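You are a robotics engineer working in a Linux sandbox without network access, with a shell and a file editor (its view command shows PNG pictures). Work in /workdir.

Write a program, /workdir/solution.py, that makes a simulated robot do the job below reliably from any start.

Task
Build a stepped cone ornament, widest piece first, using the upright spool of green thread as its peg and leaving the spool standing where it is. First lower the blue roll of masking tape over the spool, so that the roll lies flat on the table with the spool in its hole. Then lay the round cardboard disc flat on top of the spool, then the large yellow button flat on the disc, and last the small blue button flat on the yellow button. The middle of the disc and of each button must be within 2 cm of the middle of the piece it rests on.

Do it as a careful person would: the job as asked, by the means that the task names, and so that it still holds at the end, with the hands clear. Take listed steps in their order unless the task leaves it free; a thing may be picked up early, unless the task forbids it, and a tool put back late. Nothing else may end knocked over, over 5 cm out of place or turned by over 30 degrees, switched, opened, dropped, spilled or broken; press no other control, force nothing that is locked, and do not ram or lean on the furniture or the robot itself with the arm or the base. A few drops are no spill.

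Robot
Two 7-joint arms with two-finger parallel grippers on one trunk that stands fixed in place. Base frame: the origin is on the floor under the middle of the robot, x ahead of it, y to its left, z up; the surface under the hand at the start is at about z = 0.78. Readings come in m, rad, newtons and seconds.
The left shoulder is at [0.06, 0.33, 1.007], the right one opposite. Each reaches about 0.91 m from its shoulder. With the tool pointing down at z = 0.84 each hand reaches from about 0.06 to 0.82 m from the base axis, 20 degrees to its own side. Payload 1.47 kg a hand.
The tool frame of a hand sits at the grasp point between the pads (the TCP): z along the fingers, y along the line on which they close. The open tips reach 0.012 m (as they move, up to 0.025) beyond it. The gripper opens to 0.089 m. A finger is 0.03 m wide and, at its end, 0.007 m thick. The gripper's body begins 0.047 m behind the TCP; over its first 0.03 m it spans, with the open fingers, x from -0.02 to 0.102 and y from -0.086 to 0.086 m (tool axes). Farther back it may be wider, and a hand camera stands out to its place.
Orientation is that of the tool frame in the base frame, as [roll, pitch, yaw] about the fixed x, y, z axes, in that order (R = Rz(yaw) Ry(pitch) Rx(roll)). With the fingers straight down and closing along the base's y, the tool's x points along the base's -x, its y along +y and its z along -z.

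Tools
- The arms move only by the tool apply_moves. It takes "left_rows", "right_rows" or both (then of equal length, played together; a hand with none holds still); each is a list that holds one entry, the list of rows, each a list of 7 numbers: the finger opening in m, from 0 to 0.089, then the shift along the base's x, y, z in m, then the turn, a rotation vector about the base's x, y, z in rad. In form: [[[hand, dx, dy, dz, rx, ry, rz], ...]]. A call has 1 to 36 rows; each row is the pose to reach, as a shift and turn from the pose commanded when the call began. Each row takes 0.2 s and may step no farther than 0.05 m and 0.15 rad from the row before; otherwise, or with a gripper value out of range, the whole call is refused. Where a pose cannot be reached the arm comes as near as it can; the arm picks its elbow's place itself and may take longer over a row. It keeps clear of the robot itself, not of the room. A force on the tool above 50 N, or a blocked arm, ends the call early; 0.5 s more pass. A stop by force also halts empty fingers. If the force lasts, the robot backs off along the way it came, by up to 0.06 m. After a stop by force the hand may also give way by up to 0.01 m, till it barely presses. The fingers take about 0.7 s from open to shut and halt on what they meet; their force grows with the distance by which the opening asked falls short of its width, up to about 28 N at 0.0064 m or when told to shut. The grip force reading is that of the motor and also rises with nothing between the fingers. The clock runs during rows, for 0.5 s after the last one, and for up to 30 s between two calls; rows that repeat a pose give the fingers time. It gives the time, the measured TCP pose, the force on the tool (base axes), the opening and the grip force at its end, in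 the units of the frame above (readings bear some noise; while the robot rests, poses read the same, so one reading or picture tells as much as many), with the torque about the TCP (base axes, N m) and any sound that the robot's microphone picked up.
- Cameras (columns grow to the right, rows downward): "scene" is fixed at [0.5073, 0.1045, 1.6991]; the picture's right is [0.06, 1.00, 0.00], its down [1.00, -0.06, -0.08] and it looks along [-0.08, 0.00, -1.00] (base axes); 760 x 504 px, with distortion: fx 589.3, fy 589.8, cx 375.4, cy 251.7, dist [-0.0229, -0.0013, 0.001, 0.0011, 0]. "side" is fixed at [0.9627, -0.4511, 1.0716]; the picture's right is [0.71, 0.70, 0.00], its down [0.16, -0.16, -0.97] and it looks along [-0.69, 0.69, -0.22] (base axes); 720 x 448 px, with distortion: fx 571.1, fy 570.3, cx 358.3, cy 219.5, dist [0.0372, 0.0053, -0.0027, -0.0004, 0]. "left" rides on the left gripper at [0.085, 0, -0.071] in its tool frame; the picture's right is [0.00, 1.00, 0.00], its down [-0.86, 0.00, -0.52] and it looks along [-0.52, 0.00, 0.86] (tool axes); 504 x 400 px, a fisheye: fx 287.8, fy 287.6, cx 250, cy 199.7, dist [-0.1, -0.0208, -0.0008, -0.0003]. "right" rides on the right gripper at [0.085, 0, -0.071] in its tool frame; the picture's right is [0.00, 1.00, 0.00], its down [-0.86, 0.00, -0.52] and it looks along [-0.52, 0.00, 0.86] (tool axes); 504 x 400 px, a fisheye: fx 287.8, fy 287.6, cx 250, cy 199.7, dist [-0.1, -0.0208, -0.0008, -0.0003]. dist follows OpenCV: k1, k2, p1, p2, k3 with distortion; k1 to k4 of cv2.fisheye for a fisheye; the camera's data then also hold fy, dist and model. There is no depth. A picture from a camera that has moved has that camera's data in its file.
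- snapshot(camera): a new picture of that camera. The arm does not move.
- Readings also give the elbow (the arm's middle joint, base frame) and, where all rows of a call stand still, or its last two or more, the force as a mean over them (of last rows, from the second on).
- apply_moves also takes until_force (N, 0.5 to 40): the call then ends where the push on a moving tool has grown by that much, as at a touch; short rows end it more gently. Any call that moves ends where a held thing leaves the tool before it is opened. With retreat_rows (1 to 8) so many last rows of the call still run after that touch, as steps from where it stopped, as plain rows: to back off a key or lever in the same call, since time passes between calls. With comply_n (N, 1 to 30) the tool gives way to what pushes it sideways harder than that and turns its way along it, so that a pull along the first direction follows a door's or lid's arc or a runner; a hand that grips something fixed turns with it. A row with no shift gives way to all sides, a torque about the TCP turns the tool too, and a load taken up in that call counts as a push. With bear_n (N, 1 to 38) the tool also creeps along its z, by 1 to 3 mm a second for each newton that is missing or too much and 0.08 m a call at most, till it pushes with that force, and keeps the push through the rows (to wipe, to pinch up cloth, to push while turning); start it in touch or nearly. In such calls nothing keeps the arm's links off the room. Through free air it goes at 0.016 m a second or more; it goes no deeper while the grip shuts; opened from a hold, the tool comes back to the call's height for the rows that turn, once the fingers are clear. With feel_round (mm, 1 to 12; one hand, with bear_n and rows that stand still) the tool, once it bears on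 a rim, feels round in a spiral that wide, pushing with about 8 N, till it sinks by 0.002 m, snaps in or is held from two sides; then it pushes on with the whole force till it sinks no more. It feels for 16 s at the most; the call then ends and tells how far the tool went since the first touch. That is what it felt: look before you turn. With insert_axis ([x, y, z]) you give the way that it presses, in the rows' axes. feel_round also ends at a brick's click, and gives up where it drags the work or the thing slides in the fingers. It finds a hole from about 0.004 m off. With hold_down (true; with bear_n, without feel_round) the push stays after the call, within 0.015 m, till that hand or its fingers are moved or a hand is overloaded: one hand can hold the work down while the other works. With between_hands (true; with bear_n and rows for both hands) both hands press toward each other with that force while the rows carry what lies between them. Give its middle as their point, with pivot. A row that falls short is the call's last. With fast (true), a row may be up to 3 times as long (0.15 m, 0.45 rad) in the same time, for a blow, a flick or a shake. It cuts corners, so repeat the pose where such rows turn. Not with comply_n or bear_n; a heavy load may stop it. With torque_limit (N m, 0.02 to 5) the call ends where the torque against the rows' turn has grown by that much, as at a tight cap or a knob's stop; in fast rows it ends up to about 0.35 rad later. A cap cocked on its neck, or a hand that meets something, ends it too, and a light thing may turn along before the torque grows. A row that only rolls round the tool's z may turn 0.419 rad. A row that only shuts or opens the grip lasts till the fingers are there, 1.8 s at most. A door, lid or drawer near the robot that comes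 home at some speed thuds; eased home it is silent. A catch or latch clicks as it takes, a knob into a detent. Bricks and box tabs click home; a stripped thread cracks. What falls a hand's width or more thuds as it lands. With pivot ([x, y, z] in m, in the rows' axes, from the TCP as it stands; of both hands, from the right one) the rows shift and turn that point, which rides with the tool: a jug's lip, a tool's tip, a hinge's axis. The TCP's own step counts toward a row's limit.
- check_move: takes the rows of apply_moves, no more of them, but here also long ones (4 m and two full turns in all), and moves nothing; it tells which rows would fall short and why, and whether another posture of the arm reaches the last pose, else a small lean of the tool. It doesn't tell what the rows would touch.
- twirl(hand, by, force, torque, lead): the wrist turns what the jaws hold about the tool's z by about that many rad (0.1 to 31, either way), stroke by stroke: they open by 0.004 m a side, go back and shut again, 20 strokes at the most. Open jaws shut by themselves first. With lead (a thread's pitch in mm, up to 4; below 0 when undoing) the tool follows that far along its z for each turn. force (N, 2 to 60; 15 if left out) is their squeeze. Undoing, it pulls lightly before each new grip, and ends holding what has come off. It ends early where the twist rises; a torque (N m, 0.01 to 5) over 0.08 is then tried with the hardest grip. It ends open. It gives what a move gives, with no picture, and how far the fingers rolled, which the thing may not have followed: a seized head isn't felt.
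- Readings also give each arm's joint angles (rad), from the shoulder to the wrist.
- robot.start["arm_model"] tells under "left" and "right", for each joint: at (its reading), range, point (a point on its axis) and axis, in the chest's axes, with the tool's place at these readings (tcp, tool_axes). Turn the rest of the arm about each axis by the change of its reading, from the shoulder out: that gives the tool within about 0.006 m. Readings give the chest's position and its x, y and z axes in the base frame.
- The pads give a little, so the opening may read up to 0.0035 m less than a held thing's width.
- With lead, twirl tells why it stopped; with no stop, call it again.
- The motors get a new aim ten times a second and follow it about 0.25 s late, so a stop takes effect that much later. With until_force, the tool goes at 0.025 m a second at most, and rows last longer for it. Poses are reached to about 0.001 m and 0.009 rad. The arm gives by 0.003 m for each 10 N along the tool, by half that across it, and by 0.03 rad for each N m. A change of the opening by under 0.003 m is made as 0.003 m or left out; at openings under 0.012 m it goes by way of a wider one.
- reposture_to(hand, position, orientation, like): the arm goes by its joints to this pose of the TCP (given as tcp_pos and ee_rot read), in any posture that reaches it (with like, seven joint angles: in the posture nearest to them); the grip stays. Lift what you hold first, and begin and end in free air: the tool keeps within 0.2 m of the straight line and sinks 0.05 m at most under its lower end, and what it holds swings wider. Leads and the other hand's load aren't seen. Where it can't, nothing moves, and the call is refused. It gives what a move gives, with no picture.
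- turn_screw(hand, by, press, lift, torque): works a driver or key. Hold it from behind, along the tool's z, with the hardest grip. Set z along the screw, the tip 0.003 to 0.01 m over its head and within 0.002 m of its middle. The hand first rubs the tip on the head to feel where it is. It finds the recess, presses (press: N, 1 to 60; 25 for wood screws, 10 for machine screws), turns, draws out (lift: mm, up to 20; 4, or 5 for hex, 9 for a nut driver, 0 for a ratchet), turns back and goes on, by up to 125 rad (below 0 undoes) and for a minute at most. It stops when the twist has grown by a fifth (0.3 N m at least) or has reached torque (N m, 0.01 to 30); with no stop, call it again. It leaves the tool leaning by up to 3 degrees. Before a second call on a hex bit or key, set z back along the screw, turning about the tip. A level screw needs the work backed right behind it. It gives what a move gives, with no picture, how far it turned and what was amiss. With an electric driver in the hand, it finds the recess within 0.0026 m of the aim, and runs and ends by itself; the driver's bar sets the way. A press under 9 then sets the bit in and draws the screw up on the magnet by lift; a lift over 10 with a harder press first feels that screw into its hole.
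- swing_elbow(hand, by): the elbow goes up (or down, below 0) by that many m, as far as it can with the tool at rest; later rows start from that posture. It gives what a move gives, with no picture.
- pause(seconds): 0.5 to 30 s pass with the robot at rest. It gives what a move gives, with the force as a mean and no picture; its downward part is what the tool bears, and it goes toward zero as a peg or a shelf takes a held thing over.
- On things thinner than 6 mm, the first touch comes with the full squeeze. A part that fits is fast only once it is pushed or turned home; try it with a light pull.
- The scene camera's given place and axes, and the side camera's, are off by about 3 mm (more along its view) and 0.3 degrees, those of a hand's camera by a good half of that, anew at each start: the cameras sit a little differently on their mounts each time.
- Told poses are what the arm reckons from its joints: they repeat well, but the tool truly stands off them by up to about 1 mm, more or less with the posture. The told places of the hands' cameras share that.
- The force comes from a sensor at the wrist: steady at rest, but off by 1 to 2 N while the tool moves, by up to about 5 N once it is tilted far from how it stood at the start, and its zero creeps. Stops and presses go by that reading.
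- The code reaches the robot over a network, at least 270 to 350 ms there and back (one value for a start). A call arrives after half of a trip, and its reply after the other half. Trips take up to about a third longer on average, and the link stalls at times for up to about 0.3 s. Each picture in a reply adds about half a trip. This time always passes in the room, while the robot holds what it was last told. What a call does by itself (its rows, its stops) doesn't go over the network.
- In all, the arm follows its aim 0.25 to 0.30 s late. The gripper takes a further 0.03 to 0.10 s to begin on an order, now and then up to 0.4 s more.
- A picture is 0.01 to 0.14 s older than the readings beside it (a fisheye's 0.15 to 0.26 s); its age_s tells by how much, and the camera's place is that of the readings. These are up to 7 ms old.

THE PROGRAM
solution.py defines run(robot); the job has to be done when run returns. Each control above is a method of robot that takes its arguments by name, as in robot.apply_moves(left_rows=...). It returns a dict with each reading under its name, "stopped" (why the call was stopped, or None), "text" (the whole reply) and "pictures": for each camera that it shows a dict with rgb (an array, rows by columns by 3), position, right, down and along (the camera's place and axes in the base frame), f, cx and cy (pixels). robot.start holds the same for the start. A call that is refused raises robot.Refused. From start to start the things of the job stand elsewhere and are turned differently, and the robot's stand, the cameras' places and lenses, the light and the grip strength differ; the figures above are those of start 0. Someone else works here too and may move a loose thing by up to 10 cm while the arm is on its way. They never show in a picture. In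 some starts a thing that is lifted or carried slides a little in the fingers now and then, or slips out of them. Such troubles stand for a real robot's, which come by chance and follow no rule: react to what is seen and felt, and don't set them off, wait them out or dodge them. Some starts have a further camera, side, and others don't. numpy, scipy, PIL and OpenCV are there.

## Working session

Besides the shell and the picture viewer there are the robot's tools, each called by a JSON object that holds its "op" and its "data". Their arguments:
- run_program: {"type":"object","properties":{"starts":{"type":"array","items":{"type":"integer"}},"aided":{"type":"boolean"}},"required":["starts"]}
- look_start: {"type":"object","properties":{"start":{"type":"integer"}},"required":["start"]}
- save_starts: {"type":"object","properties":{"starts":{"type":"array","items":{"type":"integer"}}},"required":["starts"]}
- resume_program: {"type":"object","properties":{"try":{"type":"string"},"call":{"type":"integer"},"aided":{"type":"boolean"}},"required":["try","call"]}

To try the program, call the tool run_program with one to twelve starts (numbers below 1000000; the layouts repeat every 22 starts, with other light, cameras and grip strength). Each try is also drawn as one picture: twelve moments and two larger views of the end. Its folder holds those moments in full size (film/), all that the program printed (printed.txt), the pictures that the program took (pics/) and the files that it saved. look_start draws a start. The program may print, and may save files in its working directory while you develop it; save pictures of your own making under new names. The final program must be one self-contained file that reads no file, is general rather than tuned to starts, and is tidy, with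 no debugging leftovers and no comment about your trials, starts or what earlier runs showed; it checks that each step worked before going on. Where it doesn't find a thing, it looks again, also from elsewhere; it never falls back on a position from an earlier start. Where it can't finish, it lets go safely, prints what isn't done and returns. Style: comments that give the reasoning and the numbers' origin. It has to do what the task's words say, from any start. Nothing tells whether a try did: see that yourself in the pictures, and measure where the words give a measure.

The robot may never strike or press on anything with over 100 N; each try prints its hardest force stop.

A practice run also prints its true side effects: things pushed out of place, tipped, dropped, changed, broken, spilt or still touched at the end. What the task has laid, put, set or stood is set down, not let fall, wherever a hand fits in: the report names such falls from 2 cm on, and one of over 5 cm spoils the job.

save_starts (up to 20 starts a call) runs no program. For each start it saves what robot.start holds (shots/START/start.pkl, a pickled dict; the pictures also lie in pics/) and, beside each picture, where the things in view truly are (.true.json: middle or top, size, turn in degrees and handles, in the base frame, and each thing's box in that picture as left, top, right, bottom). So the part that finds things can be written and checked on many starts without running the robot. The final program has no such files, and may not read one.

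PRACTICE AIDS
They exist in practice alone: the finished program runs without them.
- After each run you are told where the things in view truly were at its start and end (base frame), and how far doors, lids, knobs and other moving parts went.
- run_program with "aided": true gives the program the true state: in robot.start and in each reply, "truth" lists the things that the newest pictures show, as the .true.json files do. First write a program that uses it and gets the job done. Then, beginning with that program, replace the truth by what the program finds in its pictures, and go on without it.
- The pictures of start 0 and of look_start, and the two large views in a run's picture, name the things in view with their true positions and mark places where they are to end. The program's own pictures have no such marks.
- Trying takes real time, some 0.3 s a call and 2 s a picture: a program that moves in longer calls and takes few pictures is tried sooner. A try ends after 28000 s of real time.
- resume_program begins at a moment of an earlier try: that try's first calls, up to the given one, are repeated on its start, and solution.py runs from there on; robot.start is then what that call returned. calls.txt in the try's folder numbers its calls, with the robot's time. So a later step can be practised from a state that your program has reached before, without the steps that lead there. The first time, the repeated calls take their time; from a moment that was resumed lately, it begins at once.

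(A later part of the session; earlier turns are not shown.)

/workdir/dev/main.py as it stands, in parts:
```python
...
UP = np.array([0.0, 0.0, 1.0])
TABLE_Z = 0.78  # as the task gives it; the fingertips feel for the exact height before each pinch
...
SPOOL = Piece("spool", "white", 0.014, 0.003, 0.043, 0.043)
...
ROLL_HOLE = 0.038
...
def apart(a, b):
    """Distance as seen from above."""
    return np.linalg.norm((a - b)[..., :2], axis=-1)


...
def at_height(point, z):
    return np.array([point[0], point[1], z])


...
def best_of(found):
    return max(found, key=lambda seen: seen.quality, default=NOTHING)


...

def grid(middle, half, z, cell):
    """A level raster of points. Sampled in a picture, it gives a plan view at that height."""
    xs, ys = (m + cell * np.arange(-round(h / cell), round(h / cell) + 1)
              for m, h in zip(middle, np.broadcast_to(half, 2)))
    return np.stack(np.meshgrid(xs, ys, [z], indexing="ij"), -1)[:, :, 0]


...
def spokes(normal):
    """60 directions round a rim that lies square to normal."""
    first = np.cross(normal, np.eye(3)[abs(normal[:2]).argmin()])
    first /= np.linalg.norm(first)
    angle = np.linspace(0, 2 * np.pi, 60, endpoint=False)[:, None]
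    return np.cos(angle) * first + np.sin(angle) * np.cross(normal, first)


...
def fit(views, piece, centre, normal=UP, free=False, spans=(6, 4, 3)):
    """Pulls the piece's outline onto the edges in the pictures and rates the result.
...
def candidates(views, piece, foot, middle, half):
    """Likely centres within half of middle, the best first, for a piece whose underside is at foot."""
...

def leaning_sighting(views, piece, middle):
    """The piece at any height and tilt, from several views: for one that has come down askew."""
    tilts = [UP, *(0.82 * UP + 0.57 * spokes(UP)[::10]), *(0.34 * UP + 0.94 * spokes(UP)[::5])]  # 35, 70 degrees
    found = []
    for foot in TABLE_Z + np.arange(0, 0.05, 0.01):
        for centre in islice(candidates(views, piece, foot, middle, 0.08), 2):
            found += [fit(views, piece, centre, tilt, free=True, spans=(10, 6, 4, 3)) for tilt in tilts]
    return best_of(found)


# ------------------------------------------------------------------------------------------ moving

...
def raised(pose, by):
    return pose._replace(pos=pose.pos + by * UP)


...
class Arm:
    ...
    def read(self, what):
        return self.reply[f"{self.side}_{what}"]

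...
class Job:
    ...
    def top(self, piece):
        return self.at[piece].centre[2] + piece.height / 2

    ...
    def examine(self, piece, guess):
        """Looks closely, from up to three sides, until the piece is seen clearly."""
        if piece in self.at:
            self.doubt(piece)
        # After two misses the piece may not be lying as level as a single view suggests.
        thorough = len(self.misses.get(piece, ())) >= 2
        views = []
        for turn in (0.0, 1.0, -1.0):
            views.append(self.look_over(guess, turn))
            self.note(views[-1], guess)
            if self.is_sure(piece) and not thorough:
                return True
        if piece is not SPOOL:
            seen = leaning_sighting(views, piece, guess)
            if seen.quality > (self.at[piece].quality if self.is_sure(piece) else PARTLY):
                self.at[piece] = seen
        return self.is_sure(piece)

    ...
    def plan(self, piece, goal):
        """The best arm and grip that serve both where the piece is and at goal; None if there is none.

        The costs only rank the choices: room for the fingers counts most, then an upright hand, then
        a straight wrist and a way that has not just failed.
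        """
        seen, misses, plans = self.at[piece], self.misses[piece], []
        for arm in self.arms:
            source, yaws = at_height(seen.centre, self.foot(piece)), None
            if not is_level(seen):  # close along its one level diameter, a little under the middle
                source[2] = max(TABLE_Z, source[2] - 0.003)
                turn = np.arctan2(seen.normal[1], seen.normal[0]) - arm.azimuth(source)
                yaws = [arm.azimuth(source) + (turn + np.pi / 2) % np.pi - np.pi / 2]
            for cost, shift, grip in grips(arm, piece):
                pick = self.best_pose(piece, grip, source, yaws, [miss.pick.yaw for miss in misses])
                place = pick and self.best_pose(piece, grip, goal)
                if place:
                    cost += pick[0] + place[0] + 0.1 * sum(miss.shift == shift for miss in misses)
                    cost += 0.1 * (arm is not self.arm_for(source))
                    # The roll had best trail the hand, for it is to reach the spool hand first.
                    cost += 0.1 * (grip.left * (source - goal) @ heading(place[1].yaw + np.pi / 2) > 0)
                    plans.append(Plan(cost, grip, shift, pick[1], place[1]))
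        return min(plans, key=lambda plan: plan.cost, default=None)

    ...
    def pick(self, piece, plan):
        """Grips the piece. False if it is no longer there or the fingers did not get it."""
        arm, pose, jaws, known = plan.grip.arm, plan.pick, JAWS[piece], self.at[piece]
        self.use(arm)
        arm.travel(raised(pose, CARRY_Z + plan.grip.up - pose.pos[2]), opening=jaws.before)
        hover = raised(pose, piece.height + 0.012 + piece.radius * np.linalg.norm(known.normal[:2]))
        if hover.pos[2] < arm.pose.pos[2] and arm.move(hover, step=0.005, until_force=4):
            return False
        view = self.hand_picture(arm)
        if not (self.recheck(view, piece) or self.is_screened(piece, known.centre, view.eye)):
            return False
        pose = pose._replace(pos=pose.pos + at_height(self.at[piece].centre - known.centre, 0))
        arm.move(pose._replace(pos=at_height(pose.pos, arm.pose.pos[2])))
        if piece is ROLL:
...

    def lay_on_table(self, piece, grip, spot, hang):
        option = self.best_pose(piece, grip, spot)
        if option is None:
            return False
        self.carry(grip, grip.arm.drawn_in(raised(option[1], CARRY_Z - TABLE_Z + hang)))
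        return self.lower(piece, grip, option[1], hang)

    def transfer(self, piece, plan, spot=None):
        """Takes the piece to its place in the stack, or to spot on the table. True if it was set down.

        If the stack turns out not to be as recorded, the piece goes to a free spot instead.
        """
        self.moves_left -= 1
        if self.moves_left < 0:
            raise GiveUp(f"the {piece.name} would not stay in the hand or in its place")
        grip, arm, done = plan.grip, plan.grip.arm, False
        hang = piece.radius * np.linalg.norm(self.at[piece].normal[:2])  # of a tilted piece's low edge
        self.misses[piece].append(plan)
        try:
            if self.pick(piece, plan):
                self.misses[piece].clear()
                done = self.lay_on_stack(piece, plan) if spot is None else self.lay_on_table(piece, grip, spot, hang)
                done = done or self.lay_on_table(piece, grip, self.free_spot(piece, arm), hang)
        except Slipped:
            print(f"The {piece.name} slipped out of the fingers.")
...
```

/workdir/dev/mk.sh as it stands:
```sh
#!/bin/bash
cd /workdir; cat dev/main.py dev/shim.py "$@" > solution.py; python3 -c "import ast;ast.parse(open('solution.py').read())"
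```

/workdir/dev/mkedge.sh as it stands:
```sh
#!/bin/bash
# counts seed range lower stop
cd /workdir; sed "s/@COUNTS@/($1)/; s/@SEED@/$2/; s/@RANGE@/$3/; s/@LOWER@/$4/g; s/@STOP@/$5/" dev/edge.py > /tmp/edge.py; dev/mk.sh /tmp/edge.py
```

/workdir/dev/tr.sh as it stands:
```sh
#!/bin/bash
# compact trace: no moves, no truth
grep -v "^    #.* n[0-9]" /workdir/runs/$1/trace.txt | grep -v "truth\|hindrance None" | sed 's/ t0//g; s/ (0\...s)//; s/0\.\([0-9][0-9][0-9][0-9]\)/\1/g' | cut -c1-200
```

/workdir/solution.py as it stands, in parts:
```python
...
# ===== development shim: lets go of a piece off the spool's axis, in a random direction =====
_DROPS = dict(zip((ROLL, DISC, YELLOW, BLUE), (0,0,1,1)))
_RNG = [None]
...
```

```bash
cd /workdir && python - <<'E'
p='dev/main.py'; s=open(p).read()
a=s.index('def leaning_sighting('); b=s.index('# ------------------------------------------------------------------------------------------ moving')
s=s[:a]+'''def leaning_sighting(views, piece, middle, spool):
    """The piece at any height and tilt, from several views: for one that has come down askew."""
    # The fits start level, at 35 degrees (from the spool down to the roll) and at 70 (down in the hole).
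    tilts = [UP, *(0.82 * UP + 0.57 * spokes(UP)[::10]), *(0.34 * UP + 0.94 * spokes(UP)[::5])]
    found = []
    for foot in TABLE_Z + np.arange(0, 0.05, 0.01):
        for centre in islice(candidates(views, piece, foot, middle, 0.08), 2):
            found += [fit(views, piece, centre, tilt, free=True, spans=(10, 6, 4, 3)) for tilt in tilts]
    # Edge-on, any stripe of the colour would fit, so that counts only where the roll's wall can stand
    # a piece up. Its hidden lower part leaves the height open, but it can only be on the table.
    seen = best_of(seen for seen in found if not is_on_edge(seen) or apart(seen.centre, spool) < ROLL_HOLE)
    if is_on_edge(seen):
        return seen._replace(centre=at_height(seen.centre, TABLE_Z + overhang(piece, seen)))
    return seen


'''+s[b:]
s=s.replace('''def grid(middle, half, z, cell):''','''def is_on_edge(seen):
    return seen.normal[2] < np.cos(0.9)  # between a piece that leans on the roll and one that stands in it


def droop(piece, seen):
    """How far a tilt puts the piece's low edge under its middle."""
    return piece.radius * np.linalg.norm(seen.normal[:2])


def grid(middle, half, z, cell):''',1)
s=s.replace("TABLE_Z + overhang(piece, seen)","TABLE_Z + droop(piece, seen)")
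s=s.replace("seen = leaning_sighting(views, piece, guess)","seen = leaning_sighting(views, piece, guess, self.at[SPOOL].centre)")
s=s.replace('''                source[2] = max(TABLE_Z, source[2] - 0.003)
''','''                # A disc that stands in the roll has its middle just above the roll's top.
                source[2] = max(TABLE_Z + is_on_edge(seen) * (piece.radius - 0.005), source[2] - 0.003)
''',1)
s=s.replace("hover = raised(pose, piece.height + 0.012 + piece.radius * np.linalg.norm(known.normal[:2]))","hover = raised(pose, piece.height + 0.012 + droop(piece, known))")
s=s.replace("hang = piece.radius * np.linalg.norm(self.at[piece].normal[:2])  # of a tilted piece's low edge","hang = droop(piece, self.at[piece])")
s=s.replace('''    def lay_on_table(self, piece, grip, spot, hang):
''','''    def lay_on_table(self, piece, grip, spot, hang):
        if hang > 0.97 * piece.radius:  # within 11 degrees of upright a button would stay on its edge
            grip = grip._replace(lean=grip.lean + 0.4)
''',1)
open(p,'w').write(s)
E
diff dev/main_riders.py dev/main.py | grep -c '^[<>]'; dev/mkedge.sh "0,0,1,0" 2 "0.026, 0.034" 0.0 False; sed -i 's/^_DROPS = dict/_DROPS = dict/' solution.py; grep -n "SPOOL in self.at\|self.at\[SPOOL\]" dev/main.py
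```

```text
55
626:        spool = self.at[SPOOL].centre if SPOOL in self.at else point
734:            seen = leaning_sighting(views, piece, guess, self.at[SPOOL].centre)
808:        spool = self.at[SPOOL].centre
982:                self.examine(piece, self.at[SPOOL].centre)
```

{"op": "run_program", "data": {"starts": [17,19,20,21,1,5], "aided": true}}

```text
start 17: the program ran to its end; ended at 332 s after 162 calls; force stops 0; side effects: none; picture: runs/032_start17/film.png
truly, at the start (base frame, m): masking tape middle [0.64, 0.105, 0.792], turned -174.0 degrees; marble table top [0.735, 0.0, 0.78], turned -90.0 degrees; cardboard disc middle [0.436, -0.122, 0.782], turned -166.0 degrees; thread spool middle [0.55, 0.026, 0.801], turned -90.0 degrees; button middle [0.56, -0.139, 0.782], turned -41.0 degrees; button middle [0.346, 0.07, 0.782], turned -23.0 degrees; button middle [0.645, -0.262, 0.782], turned -90.0 degrees; wide blue brush middle [0.615, 0.37, 0.786], turned -88.0 degrees; button middle [0.628, -0.335, 0.782], turned 51.0 degrees; thin red brush middle [0.65, 0.36, 0.783], turned -82.0 degrees; button middle [0.619, -0.372, 0.782], turned 98.0 degrees; red paint pot middle [0.73, 0.27, 0.802], turned -90.0 degrees; drip tile middle [0.72, -0.345, 0.783], turned -82.0 degrees; crayon middle [0.615, -0.47, 0.784], turned -90.0 degrees; red paint cap middle [0.765, 0.325, 0.785], turned -90.0 degrees
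truly, at the end (base frame, m): masking tape middle [0.552, 0.026, 0.792], turned 177.0 degrees; marble table top [0.735, 0.0, 0.78], turned -90.0 degrees; cardboard disc middle [0.55, 0.03, 0.825], turned -77.0 degrees; thread spool middle [0.55, 0.027, 0.801], turned -89.0 degrees; button middle [0.551, 0.031, 0.829], turned 3.0 degrees; button middle [0.552, 0.03, 0.832], turned -41.0 degrees; crayon middle [0.615, -0.47, 0.784], turned -90.0 degrees; eraser middle [0.62, -0.57, 0.786], turned -90.0 degrees; wide blue brush middle [0.615, 0.37, 0.786], turned -88.0 degrees; button middle [0.619, -0.372, 0.782], turned 98.0 degrees; button middle [0.628, -0.335, 0.782], turned 51.0 degrees; sponge middle [0.66, 0.57, 0.796]
truly, parts that move: loaded hot glue stick slides from 0 (shut) to 46 (open) mm: 0 at the start, 0 to 0 on the way, 0 at the end; glue gun trigger turns from 0 (shut) to 24 (open) degrees: -0 at the start, -0 to -0 on the way, -0 at the end
The yellow button slipped out of the fingers.
The ornament is built.

start 19: the program ran to its end; ended at 296 s after 166 calls; force stops 0; side effects: none; picture: runs/032_start19/film.png
truly, at the start (base frame, m): masking tape middle [0.286, 0.119, 0.792], turned 1.0 degrees; marble table top [0.585, -0.1, 0.78], turned -90.0 degrees; cardboard disc middle [0.355, -0.131, 0.782], turned 20.0 degrees; thread spool middle [0.652, -0.054, 0.801], turned -90.0 degrees; button middle [0.326, -0.074, 0.782], turned 82.0 degrees; button middle [0.443, -0.021, 0.782], turned -84.0 degrees; wide blue brush middle [0.465, 0.27, 0.786], turned -88.0 degrees; thin red brush middle [0.5, 0.26, 0.783], turned -82.0 degrees; red paint pot middle [0.58, 0.17, 0.802], turned -90.0 degrees; button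 middle [0.495, -0.362, 0.782], turned -90.0 degrees; red paint cap middle [0.615, 0.225, 0.785], turned -90.0 degrees; button middle [0.478, -0.435, 0.782], turned 51.0 degrees; brush water glass middle [0.6, 0.35, 0.826], turned -90.0 degrees; button middle [0.469, -0.472, 0.782], turned 98.0 degrees
truly, at the end (base frame, m): masking tape middle [0.654, -0.055, 0.792], turned -37.0 degrees; marble table top [0.585, -0.1, 0.78], turned -90.0 degrees; cardboard disc middle [0.654, -0.054, 0.825], turned -75.0 degrees; thread spool middle [0.652, -0.054, 0.801], turned -90.0 degrees; button middle [0.653, -0.056, 0.829], turned 23.0 degrees; button middle [0.655, -0.057, 0.832], turned -102.0 degrees; button middle [0.469, -0.472, 0.782], turned 98.0 degrees; crayon middle [0.465, -0.57, 0.784], turned -90.0 degrees; button middle [0.478, -0.435, 0.782], turned 51.0 degrees; sponge middle [0.51, 0.47, 0.796]; loaded hot glue stick middle [0.57, -0.617, 0.884], slid to 0.0 (shut 0.0, open 0.046); button middle [0.495, -0.362, 0.782], turned -90.0 degrees; sanding block middle [0.51, 0.61, 0.795], turned -90.0 degrees; hot glue gun middle [0.57, -0.57, 0.832], turned 90.0 degrees; eraser middle [0.47, -0.67, 0.786], turned -90.0 degrees; glue gun trigger middle [0.57, -0.564, 0.815], turned to -0.0 degrees (shut 0.0, open 24.0)
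truly, parts that move: loaded hot glue stick slides from 0 (shut) to 46 (open) mm: 0 at the start, 0 to 0 on the way, 0 at the end; glue gun trigger turns from 0 (shut) to 24 (open) degrees: -0 at the start, -0 to -0 on the way, -0 at the end
The yellow button slipped out of the fingers.
The ornament is built.

start 20: the program ran to its end; ended at 499 s after 266 calls; force stops 0; side effects: none; picture: runs/032_start20/film.png
truly, at the start (base frame, m): masking tape middle [0.514, 0.238, 0.792], turned 86.0 degrees; marble table top [0.735, 0.05, 0.78], turned -90.0 degrees; cardboard disc middle [0.522, -0.05, 0.782], turned 112.0 degrees; thread spool middle [0.663, 0.017, 0.801], turned -90.0 degrees; button middle [0.487, 0.016, 0.782], turned -7.0 degrees; button middle [0.486, 0.105, 0.782], turned -172.0 degrees; wide blue brush middle [0.615, 0.42, 0.786], turned -88.0 degrees; thin red brush middle [0.65, 0.41, 0.783], turned -82.0 degrees; red paint pot middle [0.73, 0.32, 0.802], turned -90.0 degrees; button middle [0.645, -0.212, 0.782], turned -90.0 degrees; button middle [0.628, -0.285, 0.782], turned 51.0 degrees; button middle [0.619, -0.322, 0.782], turned 98.0 degrees
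truly, at the end (base frame, m): masking tape middle [0.662, 0.016, 0.792], turned 85.0 degrees; marble table top [0.735, 0.05, 0.78], turned -90.0 degrees; cardboard disc middle [0.663, 0.016, 0.825], turned 125.0 degrees; thread spool middle [0.663, 0.017, 0.801], turned -90.0 degrees; button middle [0.664, 0.017, 0.829], turned -95.0 degrees; button middle [0.664, 0.018, 0.832], turned -173.0 degrees; eraser middle [0.62, -0.52, 0.786], turned -90.0 degrees; crayon middle [0.615, -0.42, 0.784], turned -90.0 degrees; wide blue brush middle [0.615, 0.42, 0.786], turned -88.0 degrees; button middle [0.619, -0.322, 0.782], turned 98.0 degrees; thin red brush middle [0.65, 0.41, 0.783], turned -82.0 degrees
truly, parts that move: loaded hot glue stick slides from 0 (shut) to 46 (open) mm: 0 at the start, 0 to 0 on the way, 0 at the end
The yellow button slipped out of the fingers.
The ornament is built.

start 21: the program ran to its end; ended at 194 s after 112 calls; force stops 0; side effects: none; picture: runs/032_start21/film.png
truly, at the start (base frame, m): masking tape middle [0.728, 0.193, 0.792], turned 163.0 degrees; marble table top [0.735, 0.05, 0.78], turned -90.0 degrees; cardboard disc middle [0.406, -0.102, 0.782], turned 158.0 degrees; thread spool middle [0.585, 0.057, 0.801], turned -90.0 degrees; button middle [0.453, -0.013, 0.782], turned 88.0 degrees; button middle [0.4, 0.028, 0.782], turned -89.0 degrees; button middle [0.645, -0.212, 0.782], turned -90.0 degrees; button middle [0.628, -0.285, 0.782], turned 51.0 degrees; button middle [0.619, -0.322, 0.782], turned 98.0 degrees; wide blue brush middle [0.615, 0.42, 0.786], turned -88.0 degrees; thin red brush middle [0.65, 0.41, 0.783], turned -82.0 degrees; drip tile middle [0.72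, -0.295, 0.783], turned -82.0 degrees; red paint pot middle [0.73, 0.32, 0.802], turned -90.0 degrees; crayon middle [0.615, -0.42, 0.784], turned -90.0 degrees; hot glue gun middle [0.72, -0.42, 0.832], turned 90.0 degrees; glue gun trigger middle [0.72, -0.414, 0.815], turned to -0.0 degrees (shut 0.0, open 24.0)
truly, at the end (base frame, m): masking tape middle [0.585, 0.055, 0.792], turned 173.0 degrees; marble table top [0.735, 0.05, 0.78], turned -90.0 degrees; cardboard disc middle [0.585, 0.059, 0.825], turned -179.0 degrees; thread spool middle [0.585, 0.057, 0.801], turned -90.0 degrees; button middle [0.585, 0.058, 0.829], turned 110.0 degrees; button middle [0.586, 0.059, 0.832], turned -77.0 degrees; eraser middle [0.62, -0.52, 0.786], turned -90.0 degrees; crayon middle [0.615, -0.42, 0.784], turned -90.0 degrees; wide blue brush middle [0.615, 0.42, 0.786], turned -88.0 degrees; button middle [0.619, -0.322, 0.782], turned 98.0 degrees; thin red brush middle [0.65, 0.41, 0.783], turned -82.0 degrees
truly, parts that move: glue gun trigger turns from 0 (shut) to 24 (open) degrees: -0 at the start, -0 to -0 on the way, -0 at the end; loaded hot glue stick slides from 0 (shut) to 46 (open) mm: 0 at the start, 0 to 0 on the way, 0 at the end
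The yellow button slipped out of the fingers.
The ornament is built.

start 1: the program ran to its end; ended at 609 s after 338 calls; force stops 0; side effects: none; picture: runs/032_start1/film.png
truly, at the start (base frame, m): masking tape middle [0.433, 0.328, 0.792], turned -83.0 degrees; marble table top [0.785, 0.0, 0.78], turned -90.0 degrees; cardboard disc middle [0.451, -0.145, 0.782], turned -17.0 degrees; thread spool middle [0.76, 0.175, 0.801], turned -90.0 degrees; button middle [0.592, -0.172, 0.782], turned 23.0 degrees; button middle [0.47, 0.012, 0.782], turned 109.0 degrees; button middle [0.695, -0.262, 0.782], turned -90.0 degrees; button middle [0.678, -0.335, 0.782], turned 51.0 degrees; wide blue brush middle [0.665, 0.37, 0.786], turned -88.0 degrees; button middle [0.669, -0.372, 0.782], turned 98.0 degrees; thin red brush middle [0.7, 0.36, 0.783], turned -82.0 degrees; crayon middle [0.665, -0.47, 0.784], turned -90.0 degrees; red paint pot middle [0.78, 0.27, 0.802], turned -90.0 degrees; drip tile middle [0.77, -0.345, 0.783], turned -82.0 degrees
truly, at the end (base frame, m): masking tape middle [0.762, 0.175, 0.792], turned 173.0 degrees; marble table top [0.785, 0.0, 0.78], turned -90.0 degrees; cardboard disc middle [0.761, 0.177, 0.825], turned 26.0 degrees; thread spool middle [0.76, 0.177, 0.801], turned -92.0 degrees; button middle [0.762, 0.178, 0.829], turned 91.0 degrees; button middle [0.763, 0.18, 0.832], turned 143.0 degrees
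truly, parts that move: loaded hot glue stick slides from 0 (shut) to 46 (open) mm: 0 at the start, 0 to 0 on the way, 0 at the end; glue gun trigger turns from 0 (shut) to 24 (open) degrees: -0 at the start, -0 to -0 on the way, -0 at the end
The yellow button slipped out of the fingers.
The yellow button slipped out of the fingers.
The ornament is built.

start 5: the program ran to its end; ended at 1040 s after 625 calls; force stops 0; side effects: none; picture: runs/032_start5/film.png
truly, at the start (base frame, m): masking tape middle [0.297, 0.158, 0.792], turned 78.0 degrees; marble table top [0.635, -0.15, 0.78], turned -90.0 degrees; cardboard disc middle [0.273, -0.165, 0.782], turned -49.0 degrees; thread spool middle [0.588, -0.129, 0.801], turned -90.0 degrees; button middle [0.383, -0.145, 0.782], turned 167.0 degrees; button middle [0.404, -0.066, 0.782], turned -23.0 degrees; button middle [0.545, -0.412, 0.782], turned -90.0 degrees; button middle [0.528, -0.485, 0.782], turned 51.0 degrees; button middle [0.519, -0.522, 0.782], turned 98.0 degrees; wide blue brush middle [0.515, 0.22, 0.786], turned -88.0 degrees; drip tile middle [0.62, -0.495, 0.783], turned -82.0 degrees; thin red brush middle [0.55, 0.21, 0.783], turned -82.0 degrees; red paint pot middle [0.63, 0.12, 0.802], turned -90.0 degrees; crayon middle [0.515, -0.62, 0.784], turned -90.0 degrees; hot glue gun middle [0.62, -0.62, 0.832], turned 90.0 degrees; glue gun trigger middle [0.62, -0.614, 0.815], turned to -0.0 degrees (shut 0.0, open 24.0)
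truly, at the end (base frame, m): masking tape middle [0.589, -0.131, 0.792], turned 35.0 degrees; marble table top [0.635, -0.15, 0.78], turned -90.0 degrees; cardboard disc middle [0.661, -0.019, 0.782], turned -54.0 degrees; thread spool middle [0.587, -0.129, 0.801], turned -90.0 degrees; button middle [0.609, -0.115, 0.782], turned 24.0 degrees; button middle [0.404, -0.066, 0.782], turned -23.0 degrees; button middle [0.519, -0.522, 0.782], turned 98.0 degrees; button middle [0.528, -0.485, 0.782], turned 51.0 degrees; crayon middle [0.515, -0.62, 0.784], turned -90.0 degrees; button middle [0.545, -0.412, 0.782], turned -90.0 degrees; sponge middle [0.56, 0.42, 0.796]; sanding block middle [0.56, 0.56, 0.795], turned -90.0 degrees; loaded hot glue stick middle [0.62, -0.667, 0.884], slid to 0.0 (shut 0.0, open 0.046); hot glue gun middle [0.62, -0.62, 0.832], turned 90.0 degrees; drip tile middle [0.62, -0.495, 0.783], turned -82.0 degrees; glue gun trigger middle [0.62, -0.614, 0.815], turned to -0.0 degrees (shut 0.0, open 24.0)
truly, parts that move: glue gun trigger turns from 0 (shut) to 24 (open) degrees: -0 at the start, -0 to -0 on the way, -0 at the end; loaded hot glue stick slides from 0 (shut) to 46 (open) mm: 0 at the start, 0 to 0 on the way, 0 at the end
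The yellow button slipped out of the fingers.
Stopped, as the cardboard disc would not stay in the hand or in its place. Not in place: cardboard disc, yellow button, blue button
```

```bash
cd /workdir && cat > dev/seq.sh <<'E'
#!/bin/bash
for d in /workdir/runs/$1_*; do echo "== ${d##*_}: $(grep -h '\*\*\*\|  transfer\|examine.* t[5-9][0-9] ' $d/trace.txt | sed 's/ (.*//; s/  transfer //; s/ of tape//; s/cardboard //; s/ button//; s/True/+/; s/False/-/; s/ cal.*//; s/\[.*\]//; s/  */ /g' | tr '\n' ';')"; touch $d/skip; done
E
chmod +x dev/seq.sh; dev/seq.sh 032
```

```text
== start1: roll + ;disc + ; *** DROP-yell@33 az 237;yellow - ;disc + aside;blue + aside;roll - aside;roll - aside;roll - aside;roll - aside;roll - aside;roll + aside;yellow + aside;roll - ;roll + ;disc + ;yellow - ;yellow + ;blue + ;
== start17: roll + ;disc + ; *** DROP-yell@33 az 296;yellow - ; examine disc + q0.79 t67;disc + aside;disc - ;disc + ;yellow + ;blue + ;
== start19: blue + aside;roll + ;disc + ; *** DROP-yell@31 az 89;yellow - ;disc + aside;disc + ;yellow + ;blue + ;
== start20: roll + ;disc + ; *** DROP-yell@33 az 277;yellow - ;disc + aside;disc + ;disc + aside;roll + aside;yellow + aside;roll + ;disc + ;yellow + ;blue + ;
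== start21: roll - ;roll + ;disc + ; *** DROP-yell@34 az 50;yellow - ;yellow + ;blue + ;
== start5: roll + ;disc + ; *** DROP-yell@33 az 29;yellow - ; examine yellow + q0.98 t62;disc + aside;disc + ;disc + aside;disc + ;disc + aside;disc + ;disc + aside;disc + ;disc + aside;disc + ;disc + aside;disc + ;disc + aside;disc + ;disc + aside;disc + ;disc + aside;disc + ;disc + aside;disc + ;disc + aside;disc + ;disc + aside;disc + ;disc + aside;disc + ;disc + aside;
```

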